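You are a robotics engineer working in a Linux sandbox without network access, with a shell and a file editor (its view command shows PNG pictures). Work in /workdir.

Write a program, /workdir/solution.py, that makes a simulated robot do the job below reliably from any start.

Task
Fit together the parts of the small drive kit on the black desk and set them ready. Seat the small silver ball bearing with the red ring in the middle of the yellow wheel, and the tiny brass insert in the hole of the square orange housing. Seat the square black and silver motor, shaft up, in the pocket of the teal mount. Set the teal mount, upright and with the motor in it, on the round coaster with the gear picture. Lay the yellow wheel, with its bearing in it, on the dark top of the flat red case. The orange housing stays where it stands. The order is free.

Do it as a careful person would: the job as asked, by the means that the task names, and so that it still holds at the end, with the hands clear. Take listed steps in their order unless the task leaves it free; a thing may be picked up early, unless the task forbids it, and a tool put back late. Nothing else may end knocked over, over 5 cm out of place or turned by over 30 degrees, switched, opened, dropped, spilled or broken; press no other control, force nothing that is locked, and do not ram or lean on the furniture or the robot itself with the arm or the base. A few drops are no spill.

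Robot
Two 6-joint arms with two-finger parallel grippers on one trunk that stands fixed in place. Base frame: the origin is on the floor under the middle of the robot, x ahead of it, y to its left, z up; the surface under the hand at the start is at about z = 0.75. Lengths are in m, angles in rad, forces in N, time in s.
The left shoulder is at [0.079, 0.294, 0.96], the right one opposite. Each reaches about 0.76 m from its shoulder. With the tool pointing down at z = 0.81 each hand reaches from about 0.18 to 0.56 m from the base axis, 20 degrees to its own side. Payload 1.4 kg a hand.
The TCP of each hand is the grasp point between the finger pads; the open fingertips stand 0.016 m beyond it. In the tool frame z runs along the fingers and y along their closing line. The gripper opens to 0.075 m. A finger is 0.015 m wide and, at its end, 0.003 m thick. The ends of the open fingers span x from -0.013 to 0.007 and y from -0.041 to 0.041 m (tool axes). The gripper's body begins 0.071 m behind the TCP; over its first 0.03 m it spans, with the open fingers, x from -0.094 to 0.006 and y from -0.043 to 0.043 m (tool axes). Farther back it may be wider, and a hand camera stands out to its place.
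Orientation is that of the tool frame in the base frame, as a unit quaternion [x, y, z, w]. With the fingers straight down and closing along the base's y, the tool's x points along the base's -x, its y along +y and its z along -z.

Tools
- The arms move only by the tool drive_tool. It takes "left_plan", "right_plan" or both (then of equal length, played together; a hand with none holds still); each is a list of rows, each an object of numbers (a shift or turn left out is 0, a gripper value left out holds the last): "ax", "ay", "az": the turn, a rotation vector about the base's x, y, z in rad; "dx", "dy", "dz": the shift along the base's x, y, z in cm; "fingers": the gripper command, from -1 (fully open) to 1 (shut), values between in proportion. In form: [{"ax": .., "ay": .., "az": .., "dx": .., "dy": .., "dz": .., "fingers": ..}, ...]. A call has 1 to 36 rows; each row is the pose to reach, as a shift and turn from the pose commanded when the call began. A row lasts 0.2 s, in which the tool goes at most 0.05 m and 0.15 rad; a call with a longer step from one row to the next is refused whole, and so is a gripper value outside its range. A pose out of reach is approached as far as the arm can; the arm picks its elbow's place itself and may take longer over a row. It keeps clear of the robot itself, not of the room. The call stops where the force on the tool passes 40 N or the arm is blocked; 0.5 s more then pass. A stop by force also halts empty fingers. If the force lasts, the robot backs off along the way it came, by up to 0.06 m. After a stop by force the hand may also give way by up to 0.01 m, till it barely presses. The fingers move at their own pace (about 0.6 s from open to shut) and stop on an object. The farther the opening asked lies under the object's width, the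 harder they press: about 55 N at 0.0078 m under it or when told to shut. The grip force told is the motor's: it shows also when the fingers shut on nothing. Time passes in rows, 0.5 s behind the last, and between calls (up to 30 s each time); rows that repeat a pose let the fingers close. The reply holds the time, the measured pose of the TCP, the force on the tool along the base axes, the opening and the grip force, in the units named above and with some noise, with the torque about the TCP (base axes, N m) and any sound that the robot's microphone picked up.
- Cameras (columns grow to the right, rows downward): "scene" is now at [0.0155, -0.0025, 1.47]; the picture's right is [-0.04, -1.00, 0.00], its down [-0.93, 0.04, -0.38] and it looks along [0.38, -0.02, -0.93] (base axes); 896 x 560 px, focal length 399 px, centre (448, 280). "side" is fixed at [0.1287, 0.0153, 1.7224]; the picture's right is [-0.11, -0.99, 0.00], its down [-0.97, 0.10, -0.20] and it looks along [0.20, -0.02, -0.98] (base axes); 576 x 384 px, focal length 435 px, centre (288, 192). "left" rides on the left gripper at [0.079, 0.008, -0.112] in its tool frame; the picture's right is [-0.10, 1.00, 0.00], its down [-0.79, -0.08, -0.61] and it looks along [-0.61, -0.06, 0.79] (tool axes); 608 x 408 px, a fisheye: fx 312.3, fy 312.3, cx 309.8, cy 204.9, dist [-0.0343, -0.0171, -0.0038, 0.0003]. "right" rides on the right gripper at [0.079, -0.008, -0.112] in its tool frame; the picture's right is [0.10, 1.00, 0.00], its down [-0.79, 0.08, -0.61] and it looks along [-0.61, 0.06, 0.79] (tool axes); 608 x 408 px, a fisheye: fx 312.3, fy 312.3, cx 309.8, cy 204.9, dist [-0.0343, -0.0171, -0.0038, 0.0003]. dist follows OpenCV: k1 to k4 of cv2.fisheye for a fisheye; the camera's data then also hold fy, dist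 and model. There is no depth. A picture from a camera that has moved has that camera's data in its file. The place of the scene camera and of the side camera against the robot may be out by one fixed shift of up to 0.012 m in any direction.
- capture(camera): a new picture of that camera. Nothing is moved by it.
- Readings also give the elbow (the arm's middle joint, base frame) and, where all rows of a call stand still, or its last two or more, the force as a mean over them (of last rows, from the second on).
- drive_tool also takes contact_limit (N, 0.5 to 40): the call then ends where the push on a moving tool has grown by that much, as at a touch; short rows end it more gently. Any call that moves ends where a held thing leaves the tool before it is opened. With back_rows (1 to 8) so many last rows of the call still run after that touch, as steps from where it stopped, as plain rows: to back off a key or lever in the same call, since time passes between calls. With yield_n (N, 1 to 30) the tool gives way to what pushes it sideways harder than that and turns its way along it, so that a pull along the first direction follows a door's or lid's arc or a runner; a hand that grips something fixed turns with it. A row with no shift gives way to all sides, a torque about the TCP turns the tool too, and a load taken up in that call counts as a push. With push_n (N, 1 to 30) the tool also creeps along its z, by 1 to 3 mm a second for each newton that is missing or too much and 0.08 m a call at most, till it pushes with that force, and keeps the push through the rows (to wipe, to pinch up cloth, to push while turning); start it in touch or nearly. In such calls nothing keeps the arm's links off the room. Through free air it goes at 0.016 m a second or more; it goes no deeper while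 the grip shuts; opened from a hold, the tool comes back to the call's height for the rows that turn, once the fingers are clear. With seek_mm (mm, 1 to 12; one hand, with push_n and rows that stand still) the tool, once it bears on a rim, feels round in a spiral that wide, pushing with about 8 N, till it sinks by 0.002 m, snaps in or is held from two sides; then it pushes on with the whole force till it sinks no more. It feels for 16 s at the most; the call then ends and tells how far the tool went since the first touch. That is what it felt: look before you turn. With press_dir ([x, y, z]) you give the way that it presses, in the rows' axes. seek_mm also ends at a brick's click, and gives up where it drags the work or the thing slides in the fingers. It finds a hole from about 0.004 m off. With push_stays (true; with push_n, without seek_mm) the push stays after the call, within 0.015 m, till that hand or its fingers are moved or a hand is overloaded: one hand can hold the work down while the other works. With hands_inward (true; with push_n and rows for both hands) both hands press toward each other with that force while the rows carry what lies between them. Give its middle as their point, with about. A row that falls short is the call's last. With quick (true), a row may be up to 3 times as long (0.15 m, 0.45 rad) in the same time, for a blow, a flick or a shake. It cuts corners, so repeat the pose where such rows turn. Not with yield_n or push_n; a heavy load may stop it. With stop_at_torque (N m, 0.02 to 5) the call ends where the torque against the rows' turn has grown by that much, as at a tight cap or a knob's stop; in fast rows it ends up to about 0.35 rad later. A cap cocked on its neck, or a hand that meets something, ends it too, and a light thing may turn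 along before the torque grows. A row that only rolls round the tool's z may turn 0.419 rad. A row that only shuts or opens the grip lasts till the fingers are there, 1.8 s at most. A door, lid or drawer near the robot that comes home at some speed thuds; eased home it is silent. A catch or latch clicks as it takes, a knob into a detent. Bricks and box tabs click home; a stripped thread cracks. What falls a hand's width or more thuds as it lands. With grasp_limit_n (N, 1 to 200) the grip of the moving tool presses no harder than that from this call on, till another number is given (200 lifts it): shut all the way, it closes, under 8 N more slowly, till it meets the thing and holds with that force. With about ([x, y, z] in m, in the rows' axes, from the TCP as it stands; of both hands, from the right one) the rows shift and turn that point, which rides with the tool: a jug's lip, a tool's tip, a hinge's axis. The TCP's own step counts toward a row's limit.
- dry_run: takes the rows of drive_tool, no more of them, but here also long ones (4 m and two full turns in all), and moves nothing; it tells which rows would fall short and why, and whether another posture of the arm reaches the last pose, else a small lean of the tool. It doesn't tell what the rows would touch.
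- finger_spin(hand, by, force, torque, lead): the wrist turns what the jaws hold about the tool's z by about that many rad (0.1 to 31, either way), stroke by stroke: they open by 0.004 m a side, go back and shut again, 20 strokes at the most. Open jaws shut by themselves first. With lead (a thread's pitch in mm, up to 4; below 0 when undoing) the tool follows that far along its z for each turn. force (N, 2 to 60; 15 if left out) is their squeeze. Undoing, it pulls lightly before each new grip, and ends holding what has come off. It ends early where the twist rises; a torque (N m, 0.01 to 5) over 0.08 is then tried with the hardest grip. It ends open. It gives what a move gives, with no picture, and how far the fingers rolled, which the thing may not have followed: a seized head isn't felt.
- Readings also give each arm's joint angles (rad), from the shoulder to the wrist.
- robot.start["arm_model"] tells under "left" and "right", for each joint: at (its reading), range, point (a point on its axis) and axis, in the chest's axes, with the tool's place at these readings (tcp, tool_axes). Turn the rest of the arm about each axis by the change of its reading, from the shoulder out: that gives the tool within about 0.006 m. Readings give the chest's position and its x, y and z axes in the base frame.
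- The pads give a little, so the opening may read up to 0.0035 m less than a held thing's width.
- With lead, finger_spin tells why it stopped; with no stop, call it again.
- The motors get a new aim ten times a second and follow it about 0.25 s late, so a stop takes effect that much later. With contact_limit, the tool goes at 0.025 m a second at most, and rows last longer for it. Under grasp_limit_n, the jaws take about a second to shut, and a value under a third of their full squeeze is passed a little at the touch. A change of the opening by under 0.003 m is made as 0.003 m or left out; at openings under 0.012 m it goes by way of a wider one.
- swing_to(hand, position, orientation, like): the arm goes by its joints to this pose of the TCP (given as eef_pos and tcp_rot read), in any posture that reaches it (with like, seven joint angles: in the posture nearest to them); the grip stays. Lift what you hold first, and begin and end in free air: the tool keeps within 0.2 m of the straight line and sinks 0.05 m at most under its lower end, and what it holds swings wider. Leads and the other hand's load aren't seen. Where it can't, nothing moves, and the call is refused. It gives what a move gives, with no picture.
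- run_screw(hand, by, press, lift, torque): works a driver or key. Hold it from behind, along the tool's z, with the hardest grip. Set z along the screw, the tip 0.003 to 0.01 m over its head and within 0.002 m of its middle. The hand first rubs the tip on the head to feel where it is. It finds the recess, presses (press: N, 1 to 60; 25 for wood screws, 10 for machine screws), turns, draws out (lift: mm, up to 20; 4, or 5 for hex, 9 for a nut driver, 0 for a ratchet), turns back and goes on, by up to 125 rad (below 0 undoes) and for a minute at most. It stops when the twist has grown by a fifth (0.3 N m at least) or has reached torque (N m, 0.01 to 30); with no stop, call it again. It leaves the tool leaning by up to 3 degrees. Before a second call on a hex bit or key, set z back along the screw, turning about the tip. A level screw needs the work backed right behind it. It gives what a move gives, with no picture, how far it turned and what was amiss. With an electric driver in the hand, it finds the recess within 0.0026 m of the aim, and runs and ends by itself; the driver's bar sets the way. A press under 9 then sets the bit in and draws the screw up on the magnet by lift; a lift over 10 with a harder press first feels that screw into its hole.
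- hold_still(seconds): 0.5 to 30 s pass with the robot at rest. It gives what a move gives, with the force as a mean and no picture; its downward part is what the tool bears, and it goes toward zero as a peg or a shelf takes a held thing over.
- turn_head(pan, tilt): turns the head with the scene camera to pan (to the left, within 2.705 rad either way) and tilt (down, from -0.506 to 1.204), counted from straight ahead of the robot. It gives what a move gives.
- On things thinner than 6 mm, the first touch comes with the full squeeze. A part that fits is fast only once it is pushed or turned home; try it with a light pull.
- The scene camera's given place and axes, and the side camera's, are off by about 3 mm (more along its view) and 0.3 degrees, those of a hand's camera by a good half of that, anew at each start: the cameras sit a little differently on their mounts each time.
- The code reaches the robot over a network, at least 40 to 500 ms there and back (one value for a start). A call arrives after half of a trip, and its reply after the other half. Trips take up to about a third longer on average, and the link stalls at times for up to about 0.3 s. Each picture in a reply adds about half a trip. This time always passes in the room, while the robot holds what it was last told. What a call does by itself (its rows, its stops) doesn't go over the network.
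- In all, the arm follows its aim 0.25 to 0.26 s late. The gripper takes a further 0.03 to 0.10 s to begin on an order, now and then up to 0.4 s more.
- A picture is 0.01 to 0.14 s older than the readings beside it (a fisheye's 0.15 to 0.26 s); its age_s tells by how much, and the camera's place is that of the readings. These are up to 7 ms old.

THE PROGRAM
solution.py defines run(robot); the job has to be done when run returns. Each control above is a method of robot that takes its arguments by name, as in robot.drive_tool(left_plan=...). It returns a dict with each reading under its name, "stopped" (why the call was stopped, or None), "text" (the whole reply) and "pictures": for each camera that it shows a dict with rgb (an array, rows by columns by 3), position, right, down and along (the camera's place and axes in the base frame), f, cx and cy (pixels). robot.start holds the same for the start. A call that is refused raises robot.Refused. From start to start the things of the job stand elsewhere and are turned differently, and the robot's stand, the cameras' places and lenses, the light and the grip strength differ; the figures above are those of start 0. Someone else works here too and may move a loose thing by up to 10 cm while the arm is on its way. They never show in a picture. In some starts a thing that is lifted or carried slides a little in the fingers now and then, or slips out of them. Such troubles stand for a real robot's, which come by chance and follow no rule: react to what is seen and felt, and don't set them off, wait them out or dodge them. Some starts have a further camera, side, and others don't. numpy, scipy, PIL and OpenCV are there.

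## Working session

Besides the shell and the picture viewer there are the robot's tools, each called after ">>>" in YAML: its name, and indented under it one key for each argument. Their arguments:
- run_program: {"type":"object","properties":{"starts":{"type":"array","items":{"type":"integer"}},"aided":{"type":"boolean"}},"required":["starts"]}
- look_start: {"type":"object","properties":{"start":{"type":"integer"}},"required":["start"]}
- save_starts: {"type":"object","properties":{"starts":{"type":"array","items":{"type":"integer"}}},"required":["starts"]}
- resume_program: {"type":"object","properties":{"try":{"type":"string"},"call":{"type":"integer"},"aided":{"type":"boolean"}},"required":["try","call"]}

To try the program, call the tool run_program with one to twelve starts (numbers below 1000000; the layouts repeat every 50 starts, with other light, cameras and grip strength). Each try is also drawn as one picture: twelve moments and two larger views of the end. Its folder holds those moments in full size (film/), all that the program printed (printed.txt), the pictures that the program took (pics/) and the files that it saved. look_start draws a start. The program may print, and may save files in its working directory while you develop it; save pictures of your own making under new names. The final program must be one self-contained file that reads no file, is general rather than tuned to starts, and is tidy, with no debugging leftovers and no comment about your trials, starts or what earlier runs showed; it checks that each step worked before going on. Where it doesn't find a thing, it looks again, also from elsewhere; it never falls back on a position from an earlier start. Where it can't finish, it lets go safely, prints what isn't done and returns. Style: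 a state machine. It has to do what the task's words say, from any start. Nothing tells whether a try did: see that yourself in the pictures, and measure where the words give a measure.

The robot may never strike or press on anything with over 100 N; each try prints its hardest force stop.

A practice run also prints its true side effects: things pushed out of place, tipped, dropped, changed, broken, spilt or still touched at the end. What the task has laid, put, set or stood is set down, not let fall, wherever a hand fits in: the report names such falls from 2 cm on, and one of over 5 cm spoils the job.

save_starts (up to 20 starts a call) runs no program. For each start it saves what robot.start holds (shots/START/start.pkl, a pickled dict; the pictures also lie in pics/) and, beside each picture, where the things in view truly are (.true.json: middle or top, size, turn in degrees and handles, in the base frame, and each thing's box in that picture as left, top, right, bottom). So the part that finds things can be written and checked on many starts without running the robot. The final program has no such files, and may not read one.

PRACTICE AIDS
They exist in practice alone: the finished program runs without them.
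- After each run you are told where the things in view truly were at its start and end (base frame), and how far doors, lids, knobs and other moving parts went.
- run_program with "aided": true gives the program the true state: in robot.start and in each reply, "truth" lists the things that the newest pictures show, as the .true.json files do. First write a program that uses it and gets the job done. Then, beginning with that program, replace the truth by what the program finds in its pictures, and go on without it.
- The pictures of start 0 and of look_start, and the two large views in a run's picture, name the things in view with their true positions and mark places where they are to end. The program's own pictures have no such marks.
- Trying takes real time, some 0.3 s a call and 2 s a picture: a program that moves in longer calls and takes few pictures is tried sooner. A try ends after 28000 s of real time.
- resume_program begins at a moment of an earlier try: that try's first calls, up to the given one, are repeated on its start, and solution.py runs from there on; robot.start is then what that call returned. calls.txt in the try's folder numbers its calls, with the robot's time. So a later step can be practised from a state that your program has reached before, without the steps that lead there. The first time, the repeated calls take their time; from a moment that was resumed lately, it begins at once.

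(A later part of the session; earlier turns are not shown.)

>>> run_program:
  starts: [27,28,29,30,31,32,33,34,35,36,37,38]
  aided: true

```text
start 27: the program ran to its end; ended at 281 s after 189 calls; force stops 0; side effects: none; picture: runs/019_start27/film.png
truly, at the start (base frame, m): ball bearing middle [0.559, 0.063, 0.753], turned 78.0 degrees; idler wheel middle [0.458, 0.148, 0.758], turned 17.0 degrees; threaded insert middle [0.509, 0.038, 0.754], turned 36.0 degrees; sensor housing middle [0.441, 0.072, 0.762], turned 25.0 degrees; stepper motor middle [0.4, -0.179, 0.78], turned 62.0 degrees; motor mount middle [0.433, -0.062, 0.762], turned 141.0 degrees; coaster middle [0.562, -0.06, 0.754], turned 75.0 degrees; memory card case middle [0.624, 0.132, 0.76], turned -95.0 degrees; mouse mat middle [0.532, 0.42, 0.751], turned -48.0 degrees
truly, at the end (base frame, m): ball bearing middle [0.626, 0.131, 0.786], turned 106.0 degrees; idler wheel middle [0.626, 0.132, 0.778], turned 61.0 degrees; threaded insert middle [0.441, 0.071, 0.774], turned -68.0 degrees; sensor housing middle [0.441, 0.072, 0.762], turned 25.0 degrees; stepper motor middle [0.563, -0.059, 0.793], turned 119.0 degrees; motor mount middle [0.563, -0.059, 0.77], turned -150.0 degrees; coaster middle [0.562, -0.06, 0.754], turned 75.0 degrees; memory card case middle [0.624, 0.132, 0.76], turned -95.0 degrees; mouse mat middle [0.532, 0.42, 0.751], turned -48.0 degrees; keyboard enter key middle [0.342, 0.708, 0.772], slid to -0.0 (shut 0.0, open 0.002); computer mouse middle [0.57, 0.46, 0.771], turned -40.0 degrees; keyboard escape key middle [0.368, 0.738, 0.772], slid to -0.0 (shut 0.0, open 0.002); keyboard middle [0.272, 0.76, 0.762], turned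 -41.0 degrees; small printer print head middle [0.61, -0.505, 0.778], slid to 0.0 (shut -0.135, open 0.005); small printer arm middle [0.631, -0.51, 0.777], slid to -0.0003 (shut -0.112, open 0.08)
truly, parts that move: keyboard enter key slides from 0 (shut) to 2 (open) mm: -0 at the start, -0 to -0 on the way, -0 at the end; keyboard escape key slides from 0 (shut) to 2 (open) mm: -0 at the start, -0 to -0 on the way, -0 at the end; keyboard space key slides from 0 (shut) to 2 (open) mm: -0 at the start, -0 to -0 on the way, -0 at the end; small printer print head slides from -135 (shut) to 5 (open) mm: 0 at the start, 0 to 0 on the way, 0 at the end; small printer arm slides from -112 (shut) to 80 (open) mm: -0.3 at the start, -0.3 to -0.3 on the way, -0.3 at the end; upright monitor power button slides from 0 (shut) to 2 (open) mm: -0 at the start, -0 to -0 on the way, -0 at the end; moon lamp power button slides from 0 (shut) to 2 (open) mm: -0 at the start, -0 to -0 on the way, -0 at the end; small printer bed slides from -10 (shut) to 120 (open) mm: -0 at the start, -0 to -0 on the way, -0 at the end
The kit is fitted together and set ready.

start 28: the program ran to its end; ended at 317 s after 181 calls; force stops 0; side effects: none; picture: runs/019_start28/film.png
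truly, at the start (base frame, m): ball bearing middle [0.538, 0.123, 0.753], turned 105.0 degrees; idler wheel middle [0.361, 0.157, 0.758], turned 28.0 degrees; sensor housing middle [0.462, 0.074, 0.762], turned -63.0 degrees; stepper motor middle [0.499, -0.113, 0.78], turned -1.0 degrees; motor mount middle [0.39, -0.088, 0.762], turned 163.0 degrees; coaster middle [0.6, -0.02, 0.754], turned 0.0 degrees; memory card case middle [0.626, 0.126, 0.76], turned 69.0 degrees; keyboard enter key middle [0.342, 0.708, 0.772], slid to -0.0 (shut 0.0, open 0.002); keyboard escape key middle [0.368, 0.738, 0.772], slid to -0.0 (shut 0.0, open 0.002); keyboard space key middle [0.2, 0.769, 0.772], slid to -0.0 (shut 0.0, open 0.002); keyboard middle [0.272, 0.76, 0.762], turned -41.0 degrees; mouse mat middle [0.532, 0.42, 0.751], turned -48.0 degrees; computer mouse middle [0.57, 0.46, 0.771], turned -40.0 degrees; keyboard shift key middle [0.133, 0.828, 0.772], slid to -0.0 (shut 0.0, open 0.002)
truly, at the end (base frame, m): ball bearing middle [0.627, 0.126, 0.786], turned -120.0 degrees; idler wheel middle [0.628, 0.126, 0.778], turned 72.0 degrees; threaded insert middle [0.462, 0.074, 0.774], turned 180.0 degrees; sensor housing middle [0.462, 0.075, 0.762], turned -63.0 degrees; stepper motor middle [0.603, -0.018, 0.793], turned 30.0 degrees; motor mount middle [0.603, -0.019, 0.77], turned -150.0 degrees; coaster middle [0.6, -0.02, 0.754], turned 0.0 degrees; memory card case middle [0.626, 0.126, 0.76], turned 69.0 degrees; mouse mat middle [0.532, 0.42, 0.751], turned -48.0 degrees; keyboard enter key middle [0.342, 0.708, 0.772], slid to -0.0 (shut 0.0, open 0.002); computer mouse middle [0.57, 0.46, 0.771], turned -40.0 degrees; keyboard middle [0.272,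 0.76, 0.762], turned -41.0 degrees; small printer print head middle [0.61, -0.505, 0.778], slid to 0.0 (shut -0.135, open 0.005); small printer arm middle [0.631, -0.51, 0.777], slid to -0.0003 (shut -0.112, open 0.08)
truly, parts that move: keyboard enter key slides from 0 (shut) to 2 (open) mm: -0 at the start, -0 to -0 on the way, -0 at the end; keyboard escape key slides from 0 (shut) to 2 (open) mm: -0 at the start, -0 to -0 on the way, -0 at the end; keyboard space key slides from 0 (shut) to 2 (open) mm: -0 at the start, -0 to -0 on the way, -0 at the end; keyboard shift key slides from 0 (shut) to 2 (open) mm: -0 at the start, -0 to -0 on the way, -0 at the end; small printer print head slides from -135 (shut) to 5 (open) mm: 0 at the start, 0 to 0 on the way, 0 at the end; small printer arm slides from -112 (shut) to 80 (open) mm: -0.3 at the start, -0.3 to -0.3 on the way, -0.3 at the end; upright monitor power button slides from 0 (shut) to 2 (open) mm: -0 at the start, -0 to -0 on the way, -0 at the end; moon lamp power button slides from 0 (shut) to 2 (open) mm: -0 at the start, -0 to -0 on the way, -0 at the end
The kit is fitted together and set ready.

start 29: the program ran to its end; ended at 280 s after 198 calls; force stops 0; side effects: none; picture: runs/019_start29/film.png
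truly, at the start (base frame, m): ball bearing middle [0.455, 0.105, 0.753], turned 86.0 degrees; idler wheel middle [0.313, 0.171, 0.758], turned 132.0 degrees; threaded insert middle [0.45, 0.042, 0.754], turned 89.0 degrees; sensor housing middle [0.393, 0.09, 0.762], turned -142.0 degrees; stepper motor middle [0.374, -0.193, 0.78], turned 67.0 degrees; motor mount middle [0.345, -0.04, 0.762], turned 134.0 degrees; coaster middle [0.474, -0.074, 0.754], turned -77.0 degrees; memory card case middle [0.58, 0.108, 0.76], turned 112.0 degrees; mouse mat middle [0.482, 0.42, 0.751], turned -48.0 degrees; computer mouse middle [0.52, 0.46, 0.771], turned -40.0 degrees; marker pen middle [0.728, 0.077, 0.845], turned 0.0 degrees; marker pen middle [0.728, 0.043, 0.835], turned 0.0 degrees; moon lamp middle [0.735, -0.135, 0.893], turned -60.0 degrees; marker pen middle [0.762, 0.077, 0.85], turned 0.0 degrees; pen cup middle [0.745, 0.06, 0.802], turned 0.0 degrees
truly, at the end (base frame, m): ball bearing middle [0.584, 0.107, 0.786], turned 116.0 degrees; idler wheel middle [0.584, 0.107, 0.778], turned 177.0 degrees; threaded insert middle [0.392, 0.091, 0.774], turned 134.0 degrees; sensor housing middle [0.393, 0.09, 0.762], turned -142.0 degrees; stepper motor middle [0.475, -0.073, 0.793], turned 134.0 degrees; motor mount middle [0.475, -0.075, 0.77], turned 134.0 degrees; coaster middle [0.474, -0.074, 0.754], turned -77.0 degrees; memory card case middle [0.58, 0.108, 0.76], turned 112.0 degrees; mouse mat middle [0.482, 0.42, 0.751], turned -48.0 degrees; computer mouse middle [0.52, 0.46, 0.771], turned -40.0 degrees; keyboard enter key middle [0.292, 0.708, 0.772], slid to -0.0 (shut 0.0, open 0.002); small printer print head middle [0.56, -0.505, 0.778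], slid to 0.0 (shut -0.135, open 0.005); keyboard escape key middle [0.318, 0.738, 0.772], slid to -0.0 (shut 0.0, open 0.002); small printer arm middle [0.581, -0.51, 0.777], slid to -0.0003 (shut -0.112, open 0.08); keyboard middle [0.222, 0.76, 0.762], turned -41.0 degrees; keyboard space key middle [0.15, 0.769, 0.772], slid to -0.0 (shut 0.0, open 0.002)
truly, parts that move: keyboard enter key slides from 0 (shut) to 2 (open) mm: -0 at the start, -0 to -0 on the way, -0 at the end; keyboard space key slides from 0 (shut) to 2 (open) mm: -0 at the start, -0 to -0 on the way, -0 at the end; wide monitor power button slides from 0 (shut) to 2 (open) mm: -0 at the start, -0 to -0 on the way, -0 at the end; small printer print head slides from -135 (shut) to 5 (open) mm: 0 at the start, 0 to 0 on the way, 0 at the end; small printer arm slides from -112 (shut) to 80 (open) mm: -0.3 at the start, -0.3 to -0.3 on the way, -0.3 at the end; keyboard escape key slides from 0 (shut) to 2 (open) mm: -0 at the start, -0 to -0 on the way, -0 at the end; moon lamp power button slides from 0 (shut) to 2 (open) mm: -0 at the start, -0 to -0 on the way, -0 at the end; upright monitor power button slides from 0 (shut) to 2 (open) mm: -0 at the start, -0 to -0 on the way, -0 at the end
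The kit is fitted together and set ready.

start 30: the program ran to its end; ended at 290 s after 191 calls; force stops 0; side effects: none; picture: runs/019_start30/film.png
truly, at the start (base frame, m): ball bearing middle [0.406, 0.131, 0.753], turned -146.0 degrees; idler wheel middle [0.279, 0.108, 0.758], turned 12.0 degrees; threaded insert middle [0.384, 0.018, 0.754], turned -154.0 degrees; sensor housing middle [0.294, 0.032, 0.762], turned -62.0 degrees; stepper motor middle [0.37, -0.265, 0.78], turned 92.0 degrees; motor mount middle [0.313, -0.15, 0.762], turned -148.0 degrees; coaster middle [0.446, -0.111, 0.754], turned -160.0 degrees; memory card case middle [0.544, 0.064, 0.76], turned 106.0 degrees; mouse mat middle [0.432, 0.37, 0.751], turned -48.0 degrees; computer mouse middle [0.47, 0.41, 0.771], turned -40.0 degrees; moon lamp power button middle [0.638, -0.212, 0.806], slid to -0.0 (shut 0.0, open 0.002); moon lamp middle [0.685, -0.185, 0.893], turned -60.0 degrees; marker pen middle [0.678, 0.027, 0.845], turned 0.0 degrees; marker pen middle [0.678, -0.007, 0.835], turned 0.0 degrees; marker pen middle [0.712, 0.027, 0.85], turned 0.0 degrees; pen cup middle [0.695, 0.01, 0.802], turned 0.0 degrees
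truly, at the end (base frame, m): ball bearing middle [0.548, 0.062, 0.786], turned -71.0 degrees; idler wheel middle [0.548, 0.062, 0.778], turned 101.0 degrees; threaded insert middle [0.293, 0.031, 0.774], turned 175.0 degrees; sensor housing middle [0.294, 0.032, 0.762], turned -62.0 degrees; stepper motor middle [0.446, -0.112, 0.793], turned 120.0 degrees; motor mount middle [0.446, -0.112, 0.77], turned -150.0 degrees; coaster middle [0.446, -0.111, 0.754], turned -160.0 degrees; memory card case middle [0.544, 0.064, 0.76], turned 106.0 degrees; mouse mat middle [0.432, 0.37, 0.751], turned -48.0 degrees; computer mouse middle [0.47, 0.41, 0.771], turned -40.0 degrees; keyboard enter key middle [0.242, 0.658, 0.772], slid to -0.0 (shut 0.0, open 0.002); keyboard escape key middle [0.268, 0.688, 0.772], slid to -0.0 (shut 0.0, open 0.002); small printer print head middle [0.51, -0.555, 0.778], slid to 0.0 (shut -0.135, open 0.005); keyboard middle [0.172, 0.71, 0.762], turned -41.0 degrees; wide monitor power button middle [0.597, 0.521, 0.924], slid to -0.0 (shut 0.0, open 0.002); small printer arm middle [0.531, -0.56, 0.777], slid to -0.0003 (shut -0.112, open 0.08)
truly, parts that move: moon lamp power button slides from 0 (shut) to 2 (open) mm: -0 at the start, -0 to -0 on the way, -0 at the end; wide monitor power button slides from 0 (shut) to 2 (open) mm: -0 at the start, -0 to -0 on the way, -0 at the end; keyboard space key slides from 0 (shut) to 2 (open) mm: -0 at the start, -0 to -0 on the way, -0 at the end; small printer print head slides from -135 (shut) to 5 (open) mm: 0 at the start, 0 to 0 on the way, 0 at the end; small printer arm slides from -112 (shut) to 80 (open) mm: -0.3 at the start, -0.3 to -0.3 on the way, -0.3 at the end; keyboard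 enter key slides from 0 (shut) to 2 (open) mm: -0 at the start, -0 to -0 on the way, -0 at the end; keyboard escape key slides from 0 (shut) to 2 (open) mm: -0 at the start, -0 to -0 on the way, -0 at the end; upright monitor power button slides from 0 (shut) to 2 (open) mm: -0 at the start, -0 to -0 on the way, -0 at the end
The kit is fitted together and set ready.

start 31: the program ran to its end; ended at 272 s after 195 calls; force stops 0; side effects: none; picture: runs/019_start31/film.png
truly, at the start (base frame, m): ball bearing middle [0.44, 0.103, 0.753], turned -160.0 degrees; idler wheel middle [0.417, 0.163, 0.758], turned 149.0 degrees; threaded insert middle [0.475, 0.173, 0.754], turned -50.0 degrees; sensor housing middle [0.336, 0.069, 0.762], turned 63.0 degrees; stepper motor middle [0.479, -0.223, 0.78], turned 136.0 degrees; motor mount middle [0.369, -0.126, 0.762], turned 106.0 degrees; coaster middle [0.494, -0.092, 0.754], turned 15.0 degrees; memory card case middle [0.591, 0.124, 0.76], turned -6.0 degrees; keyboard enter key middle [0.292, 0.708, 0.772], slid to -0.0 (shut 0.0, open 0.002); mouse mat middle [0.482, 0.42, 0.751], turned -48.0 degrees; keyboard escape key middle [0.318, 0.738, 0.772], slid to -0.0 (shut 0.0, open 0.002); computer mouse middle [0.52, 0.46, 0.771], turned -40.0 degrees; keyboard middle [0.222, 0.76, 0.762], turned -41.0 degrees; keyboard space key middle [0.15, 0.769, 0.772], slid to -0.0 (shut 0.0, open 0.002); moon lamp power button middle [0.688, -0.162, 0.806], slid to -0.0 (shut 0.0, open 0.002); wide monitor power button middle [0.647, 0.571, 0.924], slid to -0.0 (shut 0.0, open 0.002)
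truly, at the end (base frame, m): ball bearing middle [0.592, 0.123, 0.786], turned -174.0 degrees; idler wheel middle [0.592, 0.123, 0.778], turned 149.0 degrees; threaded insert middle [0.336, 0.069, 0.774], turned -80.0 degrees; sensor housing middle [0.336, 0.069, 0.762], turned 63.0 degrees; stepper motor middle [0.496, -0.092, 0.793], turned 105.0 degrees; motor mount middle [0.496, -0.092, 0.77], turned 105.0 degrees; coaster middle [0.494, -0.092, 0.754], turned 15.0 degrees; memory card case middle [0.591, 0.124, 0.76], turned -6.0 degrees; mouse mat middle [0.482, 0.42, 0.751], turned -48.0 degrees; computer mouse middle [0.52, 0.46, 0.771], turned -40.0 degrees; keyboard enter key middle [0.292, 0.708, 0.772], slid to -0.0 (shut 0.0, open 0.002); small printer print head middle [0.56, -0.505, 0.778], slid to 0.0 (shut -0.135, open 0.005); keyboard escape key middle [0.318, 0.738, 0.772], slid to -0.0 (shut 0.0, open 0.002); small printer arm middle [0.581, -0.51, 0.777], slid to -0.0003 (shut -0.112, open 0.08); keyboard middle [0.222, 0.76, 0.762], turned -41.0 degrees; wide monitor power button middle [0.647, 0.571, 0.924], slid to -0.0 (shut 0.0, open 0.002)
truly, parts that move: keyboard enter key slides from 0 (shut) to 2 (open) mm: -0 at the start, -0 to -0 on the way, -0 at the end; keyboard escape key slides from 0 (shut) to 2 (open) mm: -0 at the start, -0 to -0 on the way, -0 at the end; keyboard space key slides from 0 (shut) to 2 (open) mm: -0 at the start, -0 to -0 on the way, -0 at the end; moon lamp power button slides from 0 (shut) to 2 (open) mm: -0 at the start, -0 to -0 on the way, -0 at the end; wide monitor power button slides from 0 (shut) to 2 (open) mm: -0 at the start, -0 to -0 on the way, -0 at the end; small printer print head slides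 from -135 (shut) to 5 (open) mm: 0 at the start, 0 to 0 on the way, 0 at the end; small printer arm slides from -112 (shut) to 80 (open) mm: -0.3 at the start, -0.3 to -0.3 on the way, -0.3 at the end; upright monitor power button slides from 0 (shut) to 2 (open) mm: -0 at the start, -0 to -0 on the way, -0 at the end
The kit is fitted together and set ready.

start 32: the program ran to its end; ended at 406 s after 222 calls; force stops 0; side effects: none; picture: runs/019_start32/film.png
truly, at the start (base frame, m): ball bearing middle [0.427, 0.102, 0.753], turned -175.0 degrees; idler wheel middle [0.407, 0.152, 0.758], turned -3.0 degrees; threaded insert middle [0.47, 0.034, 0.754], turned -104.0 degrees; sensor housing middle [0.33, 0.159, 0.762], turned 148.0 degrees; stepper motor middle [0.335, -0.136, 0.78], turned -63.0 degrees; motor mount middle [0.368, -0.024, 0.762], turned -5.0 degrees; coaster middle [0.55, -0.02, 0.754], turned 0.0 degrees; memory card case middle [0.592, 0.134, 0.76], turned 19.0 degrees; mouse mat middle [0.482, 0.42, 0.751], turned -48.0 degrees; computer mouse middle [0.52, 0.46, 0.771], turned -40.0 degrees; marker pen middle [0.728, 0.077, 0.845], turned 0.0 degrees; moon lamp middle [0.735, -0.135, 0.893], turned -60.0 degrees; marker pen middle [0.728, 0.043, 0.835], turned 0.0 degrees; wide monitor power button middle [0.647, 0.571, 0.924], slid to -0.0 (shut 0.0, open 0.002); upright monitor power button middle [0.77, 0.208, 0.809], slid to -0.0 (shut 0.0, open 0.002)
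truly, at the end (base frame, m): ball bearing middle [0.595, 0.134, 0.786], turned -159.0 degrees; idler wheel middle [0.594, 0.135, 0.778], turned -3.0 degrees; threaded insert middle [0.332, 0.16, 0.774], turned -30.0 degrees; sensor housing middle [0.331, 0.161, 0.762], turned 148.0 degrees; stepper motor middle [0.553, -0.019, 0.793], turned 30.0 degrees; motor mount middle [0.552, -0.019, 0.77], turned 30.0 degrees; coaster middle [0.55, -0.02, 0.754], turned 0.0 degrees; memory card case middle [0.592, 0.134, 0.76], turned 19.0 degrees; mouse mat middle [0.482, 0.42, 0.751], turned -48.0 degrees; computer mouse middle [0.52, 0.46, 0.771], turned -40.0 degrees; keyboard enter key middle [0.292, 0.708, 0.772], slid to -0.0 (shut 0.0, open 0.002); small printer print head middle [0.56, -0.505, 0.778], slid to 0.0 (shut -0.135, open 0.005); keyboard escape key middle [0.318, 0.738, 0.772], slid to -0.0 (shut 0.0, open 0.002); small printer arm middle [0.581, -0.51, 0.777], slid to -0.0003 (shut -0.112, open 0.08); keyboard middle [0.222, 0.76, 0.762], turned -41.0 degrees; wide monitor power button middle [0.647, 0.571, 0.924], slid to -0.0 (shut 0.0, open 0.002)
truly, parts that move: wide monitor power button slides from 0 (shut) to 2 (open) mm: -0 at the start, -0 to -0 on the way, -0 at the end; upright monitor power button slides from 0 (shut) to 2 (open) mm: -0 at the start, -0 to -0 on the way, -0 at the end; keyboard enter key slides from 0 (shut) to 2 (open) mm: -0 at the start, -0 to -0 on the way, -0 at the end; keyboard escape key slides from 0 (shut) to 2 (open) mm: -0 at the start, -0 to -0 on the way, -0 at the end; small printer print head slides from -135 (shut) to 5 (open) mm: 0 at the start, 0 to 0 on the way, 0 at the end; small printer arm slides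 from -112 (shut) to 80 (open) mm: -0.3 at the start, -0.3 to -0.3 on the way, -0.3 at the end; moon lamp power button slides from 0 (shut) to 2 (open) mm: -0 at the start, -0 to -0 on the way, -0 at the end; small printer bed slides from -10 (shut) to 120 (open) mm: -0 at the start, -0 to -0 on the way, -0 at the end
The kit is fitted together and set ready.

start 33: the program ran to its end; ended at 254 s after 178 calls; force stops 0; side effects: none; picture: runs/019_start33/film.png
truly, at the start (base frame, m): ball bearing middle [0.402, 0.119, 0.753], turned 100.0 degrees; idler wheel middle [0.286, 0.154, 0.758], turned 136.0 degrees; sensor housing middle [0.267, 0.074, 0.762], turned 38.0 degrees; stepper motor middle [0.448, -0.139, 0.78], turned -79.0 degrees; motor mount middle [0.345, -0.149, 0.762], turned 154.0 degrees; coaster middle [0.412, -0.029, 0.754], turned 88.0 degrees; memory card case middle [0.502, 0.131, 0.76], turned 84.0 degrees; moon lamp power button middle [0.638, -0.162, 0.806], slid to -0.0 (shut 0.0, open 0.002); mouse mat middle [0.432, 0.42, 0.751], turned -48.0 degrees; moon lamp middle [0.685, -0.135, 0.893], turned -60.0 degrees; marker pen middle [0.678, 0.077, 0.845], turned 0.0 degrees; marker pen middle [0.678, 0.043, 0.835], turned 0.0 degrees; computer mouse middle [0.47, 0.46, 0.771], turned -40.0 degrees; marker pen middle [0.712, 0.077, 0.85], turned 0.0 degrees; pen cup middle [0.695, 0.06, 0.802], turned 0.0 degrees; marker pen middle [0.712, 0.043, 0.84], turned 0.0 degrees
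truly, at the end (base frame, m): ball bearing middle [0.503, 0.131, 0.786], turned 26.0 degrees; idler wheel middle [0.504, 0.132, 0.778], turned 62.0 degrees; threaded insert middle [0.645, -0.025, 0.755], turned 139.0 degrees; sensor housing middle [0.267, 0.074, 0.762], turned 38.0 degrees; stepper motor middle [0.412, -0.03, 0.793], turned 30.0 degrees; motor mount middle [0.413, -0.029, 0.77], turned -150.0 degrees; coaster middle [0.411, -0.029, 0.754], turned 88.0 degrees; memory card case middle [0.502, 0.131, 0.76], turned 84.0 degrees; mouse mat middle [0.432, 0.42, 0.751], turned -48.0 degrees; computer mouse middle [0.47, 0.46, 0.771], turned -40.0 degrees; small printer print head middle [0.51, -0.505, 0.778], slid to 0.0 (shut -0.135, open 0.005); keyboard enter key middle [0.242, 0.708, 0.772], slid to -0.0 (shut 0.0, open 0.002); small printer arm middle [0.531, -0.51, 0.777], slid to -0.0003 (shut -0.112, open 0.08); wide monitor power button middle [0.597, 0.571, 0.924], slid to -0.0 (shut 0.0, open 0.002); keyboard escape key middle [0.268, 0.738, 0.772], slid to -0.0 (shut 0.0, open 0.002); round sign middle [0.45, -0.435, 0.626], turned -90.0 degrees
truly, parts that move: moon lamp power button slides from 0 (shut) to 2 (open) mm: -0 at the start, -0 to -0 on the way, -0 at the end; keyboard enter key slides from 0 (shut) to 2 (open) mm: -0 at the start, -0 to -0 on the way, -0 at the end; keyboard escape key slides from 0 (shut) to 2 (open) mm: -0 at the start, -0 to -0 on the way, -0 at the end; wide monitor power button slides from 0 (shut) to 2 (open) mm: -0 at the start, -0 to -0 on the way, -0 at the end; small printer print head slides from -135 (shut) to 5 (open) mm: 0 at the start, 0 to 0 on the way, 0 at the end; small printer arm slides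 from -112 (shut) to 80 (open) mm: -0.3 at the start, -0.3 to -0.3 on the way, -0.3 at the end; small printer bed slides from -10 (shut) to 120 (open) mm: -0 at the start, -0 to -0 on the way, -0 at the end; upright monitor power button slides from 0 (shut) to 2 (open) mm: -0 at the start, -0 to -0 on the way, -0 at the end
Not done: the insert is not in the housing.

start 34: the program ran to its end; ended at 268 s after 195 calls; force stops 0; side effects: none; picture: runs/019_start34/film.png
truly, at the start (base frame, m): ball bearing middle [0.363, 0.071, 0.753], turned 107.0 degrees; idler wheel middle [0.272, 0.123, 0.758], turned -37.0 degrees; threaded insert middle [0.428, -0.008, 0.754], turned 171.0 degrees; sensor housing middle [0.315, 0.002, 0.762], turned -86.0 degrees; stepper motor middle [0.289, -0.261, 0.78], turned 174.0 degrees; motor mount middle [0.283, -0.153, 0.762], turned 68.0 degrees; coaster middle [0.425, -0.143, 0.754], turned -5.0 degrees; memory card case middle [0.546, 0.053, 0.76], turned -6.0 degrees; mouse mat middle [0.432, 0.37, 0.751], turned -48.0 degrees; marker pen middle [0.678, 0.027, 0.845], turned 0.0 degrees; marker pen middle [0.678, -0.007, 0.835], turned 0.0 degrees; computer mouse middle [0.47, 0.41, 0.771], turned -40.0 degrees; moon lamp middle [0.685, -0.185, 0.893], turned -60.0 degrees; marker pen middle [0.712, 0.027, 0.85], turned 0.0 degrees; pen cup middle [0.695, 0.01, 0.802], turned 0.0 degrees; marker pen middle [0.712, -0.007, 0.84], turned 0.0 degrees
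truly, at the end (base frame, m): ball bearing middle [0.55, 0.055, 0.786], turned 19.0 degrees; idler wheel middle [0.549, 0.054, 0.778], turned -112.0 degrees; threaded insert middle [0.315, 0.002, 0.774], turned -131.0 degrees; sensor housing middle [0.314, 0.002, 0.762], turned -86.0 degrees; stepper motor middle [0.427, -0.144, 0.793], turned -165.0 degrees; motor mount middle [0.426, -0.143, 0.77], turned 14.0 degrees; coaster middle [0.425, -0.143, 0.754], turned -5.0 degrees; memory card case middle [0.546, 0.053, 0.76], turned -6.0 degrees; mouse mat middle [0.432, 0.37, 0.751], turned -48.0 degrees; computer mouse middle [0.47, 0.41, 0.771], turned -40.0 degrees; keyboard enter key middle [0.242, 0.658, 0.772], slid to -0.0 (shut 0.0, open 0.002); keyboard escape key middle [0.268, 0.688, 0.772], slid to -0.0 (shut 0.0, open 0.002); small printer print head middle [0.51, -0.555, 0.778], slid to 0.0 (shut -0.135, open 0.005); wide monitor power button middle [0.597, 0.521, 0.924], slid to -0.0 (shut 0.0, open 0.002); keyboard middle [0.172, 0.71, 0.762], turned -41.0 degrees; small printer arm middle [0.531, -0.56, 0.777], slid to -0.0003 (shut -0.112, open 0.08)
truly, parts that move: keyboard enter key slides from 0 (shut) to 2 (open) mm: -0 at the start, -0 to -0 on the way, -0 at the end; keyboard escape key slides from 0 (shut) to 2 (open) mm: -0 at the start, -0 to -0 on the way, -0 at the end; wide monitor power button slides from 0 (shut) to 2 (open) mm: -0 at the start, -0 to -0 on the way, -0 at the end; small printer print head slides from -135 (shut) to 5 (open) mm: 0 at the start, 0 to 0 on the way, 0 at the end; small printer arm slides from -112 (shut) to 80 (open) mm: -0.3 at the start, -0.3 to -0.3 on the way, -0.3 at the end; moon lamp power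 button slides from 0 (shut) to 2 (open) mm: -0 at the start, -0 to -0 on the way, -0 at the end; upright monitor power button slides from 0 (shut) to 2 (open) mm: -0 at the start, -0 to -0 on the way, -0 at the end; small printer bed slides from -10 (shut) to 120 (open) mm: -0 at the start, -0 to -0 on the way, -0 at the end
The kit is fitted together and set ready.

start 35: the program ran to its end; ended at 321 s after 170 calls; force stops 0; side effects: none; picture: runs/019_start35/film.png
truly, at the start (base frame, m): ball bearing middle [0.481, 0.184, 0.753], turned -111.0 degrees; idler wheel middle [0.372, 0.164, 0.758], turned 121.0 degrees; threaded insert middle [0.447, 0.154, 0.754], turned 8.0 degrees; sensor housing middle [0.419, 0.065, 0.762], turned -17.0 degrees; stepper motor middle [0.393, -0.186, 0.78], turned -129.0 degrees; motor mount middle [0.41, -0.08, 0.762], turned 17.0 degrees; coaster middle [0.55, -0.02, 0.754], turned 0.0 degrees; memory card case middle [0.59, 0.114, 0.76], turned 83.0 degrees; keyboard enter key middle [0.292, 0.708, 0.772], slid to -0.0 (shut 0.0, open 0.002); keyboard escape key middle [0.318, 0.738, 0.772], slid to -0.0 (shut 0.0, open 0.002); mouse mat middle [0.482, 0.42, 0.751], turned -48.0 degrees; computer mouse middle [0.52, 0.46, 0.771], turned -40.0 degrees; keyboard middle [0.222, 0.76, 0.762], turned -41.0 degrees; keyboard space key middle [0.15, 0.769, 0.772], slid to -0.0 (shut 0.0, open 0.002); moon lamp middle [0.735, -0.135, 0.893], turned -60.0 degrees; wide monitor power button middle [0.647, 0.571, 0.924], slid to -0.0 (shut 0.0, open 0.002)
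truly, at the end (base frame, m): ball bearing middle [0.592, 0.113, 0.786], turned -111.0 degrees; idler wheel middle [0.591, 0.114, 0.778], turned 121.0 degrees; threaded insert middle [0.42, 0.066, 0.774], turned -9.0 degrees; sensor housing middle [0.42, 0.067, 0.762], turned -17.0 degrees; stepper motor middle [0.554, -0.02, 0.793], turned -150.0 degrees; motor mount middle [0.552, -0.02, 0.77], turned 30.0 degrees; coaster middle [0.55, -0.02, 0.754], turned 0.0 degrees; memory card case middle [0.59, 0.114, 0.76], turned 83.0 degrees; mouse mat middle [0.482, 0.42, 0.751], turned -48.0 degrees; computer mouse middle [0.52, 0.46, 0.771], turned -40.0 degrees; keyboard enter key middle [0.292, 0.708, 0.772], slid to -0.0 (shut 0.0, open 0.002); small printer print head middle [0.56, -0.505, 0.778], slid to 0.0 (shut -0.135, open 0.005); keyboard escape key middle [0.318, 0.738, 0.772], slid to -0.0 (shut 0.0, open 0.002); small printer arm middle [0.581, -0.51, 0.777], slid to -0.0003 (shut -0.112, open 0.08); keyboard middle [0.222, 0.76, 0.762], turned -41.0 degrees; round sign middle [0.5, -0.435, 0.626], turned -90.0 degrees
truly, parts that move: keyboard enter key slides from 0 (shut) to 2 (open) mm: -0 at the start, -0 to -0 on the way, -0 at the end; keyboard escape key slides from 0 (shut) to 2 (open) mm: -0 at the start, -0 to -0 on the way, -0 at the end; keyboard space key slides from 0 (shut) to 2 (open) mm: -0 at the start, -0 to -0 on the way, -0 at the end; wide monitor power button slides from 0 (shut) to 2 (open) mm: -0 at the start, -0 to -0 on the way, -0 at the end; small printer print head slides from -135 (shut) to 5 (open) mm: 0 at the start, 0 to 0 on the way, 0 at the end; small printer arm slides from -112 (shut) to 80 (open) mm: -0.3 at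 the start, -0.3 to -0.3 on the way, -0.3 at the end; upright monitor power button slides from 0 (shut) to 2 (open) mm: -0 at the start, -0 to -0 on the way, -0 at the end; moon lamp power button slides from 0 (shut) to 2 (open) mm: -0 at the start, -0 to -0 on the way, -0 at the end
The kit is fitted together and set ready.

start 36: the program ran to its end; ended at 328 s after 222 calls; force stops 0; side effects: none; picture: runs/019_start36/film.png
truly, at the start (base frame, m): ball bearing middle [0.423, 0.132, 0.753], turned 174.0 degrees; idler wheel middle [0.281, 0.193, 0.758], turned -103.0 degrees; sensor housing middle [0.284, 0.114, 0.762], turned 162.0 degrees; stepper motor middle [0.45, -0.177, 0.78], turned 123.0 degrees; motor mount middle [0.295, 0.008, 0.762], turned -152.0 degrees; coaster middle [0.421, 0.037, 0.754], turned -104.0 degrees; memory card case middle [0.515, 0.179, 0.76], turned -6.0 degrees; mouse mat middle [0.432, 0.47, 0.751], turned -48.0 degrees; computer mouse middle [0.47, 0.51, 0.771], turned -40.0 degrees; marker pen middle [0.678, 0.127, 0.845], turned 0.0 degrees; moon lamp middle [0.685, -0.085, 0.893], turned -60.0 degrees; marker pen middle [0.678, 0.093, 0.835], turned 0.0 degrees; marker pen middle [0.712, 0.127, 0.85], turned 0.0 degrees; upright monitor power button middle [0.72, 0.258, 0.809], slid to -0.0 (shut 0.0, open 0.002)
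truly, at the end (base frame, m): ball bearing middle [0.517, 0.18, 0.786], turned 175.0 degrees; idler wheel middle [0.517, 0.18, 0.778], turned -42.0 degrees; threaded insert middle [0.288, 0.108, 0.774], turned -159.0 degrees; sensor housing middle [0.287, 0.109, 0.762], turned 162.0 degrees; stepper motor middle [0.422, 0.039, 0.793], turned 136.0 degrees; motor mount middle [0.421, 0.037, 0.77], turned 136.0 degrees; coaster middle [0.421, 0.037, 0.754], turned -104.0 degrees; memory card case middle [0.515, 0.179, 0.76], turned -6.0 degrees; mouse mat middle [0.432, 0.47, 0.751], turned -48.0 degrees; computer mouse middle [0.47, 0.51, 0.771], turned -40.0 degrees; small printer print head middle [0.51, -0.455, 0.778], slid to 0.0 (shut -0.135, open 0.005); small printer arm middle [0.531, -0.46, 0.777], slid to -0.0003 (shut -0.112, open 0.08); keyboard enter key middle [0.242, 0.758, 0.772], slid to -0.0 (shut 0.0, open 0.002); round sign middle [0.45, -0.385, 0.626], turned -90.0 degrees; wide monitor power button middle [0.597, 0.621, 0.924], slid to -0.0 (shut 0.0, open 0.002); small printer bed middle [0.454, -0.385, 0.619], slid to -0.0 (shut -0.01, open 0.12)
truly, parts that move: upright monitor power button slides from 0 (shut) to 2 (open) mm: -0 at the start, -0 to -0 on the way, -0 at the end; keyboard enter key slides from 0 (shut) to 2 (open) mm: -0 at the start, -0 to -0 on the way, -0 at the end; wide monitor power button slides from 0 (shut) to 2 (open) mm: -0 at the start, -0 to -0 on the way, -0 at the end; keyboard escape key slides from 0 (shut) to 2 (open) mm: -0 at the start, -0 to -0 on the way, -0 at the end; small printer print head slides from -135 (shut) to 5 (open) mm: 0 at the start, 0 to 0 on the way, 0 at the end; small printer arm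 slides from -112 (shut) to 80 (open) mm: -0.3 at the start, -0.3 to -0.3 on the way, -0.3 at the end; small printer bed slides from -10 (shut) to 120 (open) mm: -0 at the start, -0 to -0 on the way, -0 at the end; moon lamp power button slides from 0 (shut) to 2 (open) mm: -0 at the start, -0 to -0 on the way, -0 at the end
The kit is fitted together and set ready.

start 37: the program ran to its end; ended at 340 s after 215 calls; force stops 0; side effects: none; picture: runs/019_start37/film.png
truly, at the start (base frame, m): ball bearing middle [0.513, -0.021, 0.753], turned 0.0 degrees; idler wheel middle [0.403, 0.102, 0.758], turned 21.0 degrees; sensor housing middle [0.432, 0.002, 0.762], turned 22.0 degrees; stepper motor middle [0.503, -0.092, 0.78], turned -115.0 degrees; motor mount middle [0.397, -0.103, 0.762], turned -124.0 degrees; coaster middle [0.6, -0.07, 0.754], turned 0.0 degrees; memory card case middle [0.635, 0.06, 0.76], turned -82.0 degrees
truly, at the end (base frame, m): ball bearing middle [0.637, 0.057, 0.786], turned 31.0 degrees; idler wheel middle [0.637, 0.058, 0.778], turned 52.0 degrees; threaded insert middle [0.434, 0.002, 0.774], turned 81.0 degrees; sensor housing middle [0.432, 0.002, 0.762], turned 22.0 degrees; stepper motor middle [0.603, -0.068, 0.793], turned -165.0 degrees; motor mount middle [0.604, -0.069, 0.77], turned -164.0 degrees; coaster middle [0.6, -0.07, 0.754], turned 0.0 degrees; memory card case middle [0.635, 0.06, 0.76], turned -82.0 degrees; keyboard enter key middle [0.342, 0.658, 0.772], slid to -0.0 (shut 0.0, open 0.002); mouse mat middle [0.532, 0.37, 0.751], turned -48.0 degrees; keyboard middle [0.272, 0.71, 0.762], turned -41.0 degrees; keyboard space key middle [0.2, 0.719, 0.772], slid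 to -0.0 (shut 0.0, open 0.002); computer mouse middle [0.57, 0.41, 0.771], turned -40.0 degrees; small printer print head middle [0.61, -0.555, 0.778], slid to 0.0 (shut -0.135, open 0.005)
truly, parts that move: keyboard enter key slides from 0 (shut) to 2 (open) mm: -0 at the start, -0 to -0 on the way, -0 at the end; keyboard escape key slides from 0 (shut) to 2 (open) mm: -0 at the start, -0 to -0 on the way, -0 at the end; keyboard space key slides from 0 (shut) to 2 (open) mm: -0 at the start, -0 to -0 on the way, -0 at the end; small printer print head slides from -135 (shut) to 5 (open) mm: 0 at the start, 0 to 0 on the way, 0 at the end; upright monitor power button slides from 0 (shut) to 2 (open) mm: -0 at the start, -0 to -0 on the way, -0 at the end; moon lamp power button slides from 0 (shut) to 2 (open) mm: -0 at the start, -0 to -0 on the way, -0 at the end; keyboard shift key slides from 0 (shut) to 2 (open) mm: -0 at the start, -0 to -0 on the way, -0 at the end
The kit is fitted together and set ready.

start 38: the program ran to its end; ended at 276 s after 196 calls; force stops 0; side effects: none; picture: runs/019_start38/film.png
truly, at the start (base frame, m): ball bearing middle [0.49, 0.056, 0.753], turned 19.0 degrees; idler wheel middle [0.426, 0.128, 0.758], turned 0.0 degrees; sensor housing middle [0.408, 0.0, 0.762], turned -12.0 degrees; stepper motor middle [0.574, -0.17, 0.78], turned -102.0 degrees; motor mount middle [0.482, -0.212, 0.762], turned -118.0 degrees; coaster middle [0.6, -0.07, 0.754], turned 0.0 degrees; memory card case middle [0.624, 0.086, 0.76], turned 84.0 degrees; keyboard enter key middle [0.342, 0.658, 0.772], slid to -0.0 (shut 0.0, open 0.002); keyboard escape key middle [0.368, 0.688, 0.772], slid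 to -0.0 (shut 0.0, open 0.002); keyboard middle [0.272, 0.71, 0.762], turned -41.0 degrees; keyboard space key middle [0.2, 0.719, 0.772], slid to -0.0 (shut 0.0, open 0.002); mouse mat middle [0.532, 0.37, 0.751], turned -48.0 degrees; computer mouse middle [0.57, 0.41, 0.771], turned -40.0 degrees; moon lamp power button middle [0.738, -0.212, 0.806], slid to -0.0 (shut 0.0, open 0.002); keyboard shift key middle [0.133, 0.778, 0.772], slid to -0.0 (shut 0.0, open 0.002); wide monitor power button middle [0.697, 0.521, 0.924], slid to -0.0 (shut 0.0, open 0.002)
truly, at the end (base frame, m): ball bearing middle [0.625, 0.088, 0.786], turned 138.0 degrees; idler wheel middle [0.624, 0.087, 0.778], turned 46.0 degrees; threaded insert middle [0.409, 0.002, 0.774], turned 18.0 degrees; sensor housing middle [0.408, 0.0, 0.762], turned -12.0 degrees; stepper motor middle [0.602, -0.068, 0.793], turned -150.0 degrees; motor mount middle [0.602, -0.068, 0.77], turned -150.0 degrees; coaster middle [0.6, -0.069, 0.754], turned 0.0 degrees; memory card case middle [0.624, 0.086, 0.76], turned 84.0 degrees; keyboard enter key middle [0.342, 0.658, 0.772], slid to -0.0 (shut 0.0, open 0.002); mouse mat middle [0.532, 0.37, 0.751], turned -48.0 degrees; keyboard middle [0.272, 0.71, 0.762], turned -41.0 degrees; keyboard space key middle [0.2, 0.719, 0.772], slid to -0.0 (shut 0.0, open 0.002); computer mouse middle [0.57, 0.41, 0.771], turned -40.0 degrees; small printer print head middle [0.61, -0.555, 0.778], slid to 0.0 (shut -0.135, open 0.005)
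truly, parts that move: keyboard enter key slides from 0 (shut) to 2 (open) mm: -0 at the start, -0 to -0 on the way, -0 at the end; keyboard escape key slides from 0 (shut) to 2 (open) mm: -0 at the start, -0 to -0 on the way, -0 at the end; keyboard space key slides from 0 (shut) to 2 (open) mm: -0 at the start, -0 to -0 on the way, -0 at the end; moon lamp power button slides from 0 (shut) to 2 (open) mm: -0 at the start, -0 to -0 on the way, -0 at the end; keyboard shift key slides from 0 (shut) to 2 (open) mm: -0 at the start, -0 to -0 on the way, -0 at the end; wide monitor power button slides from 0 (shut) to 2 (open) mm: -0 at the start, -0 to -0 on the way, -0 at the end; small printer print head slides from -135 (shut) to 5 (open) mm: 0 at the start, 0 to 0 on the way, 0 at the end; upright monitor power button slides from 0 (shut) to 2 (open) mm: -0 at the start, -0 to -0 on the way, -0 at the end
The kit is fitted together and set ready.
```

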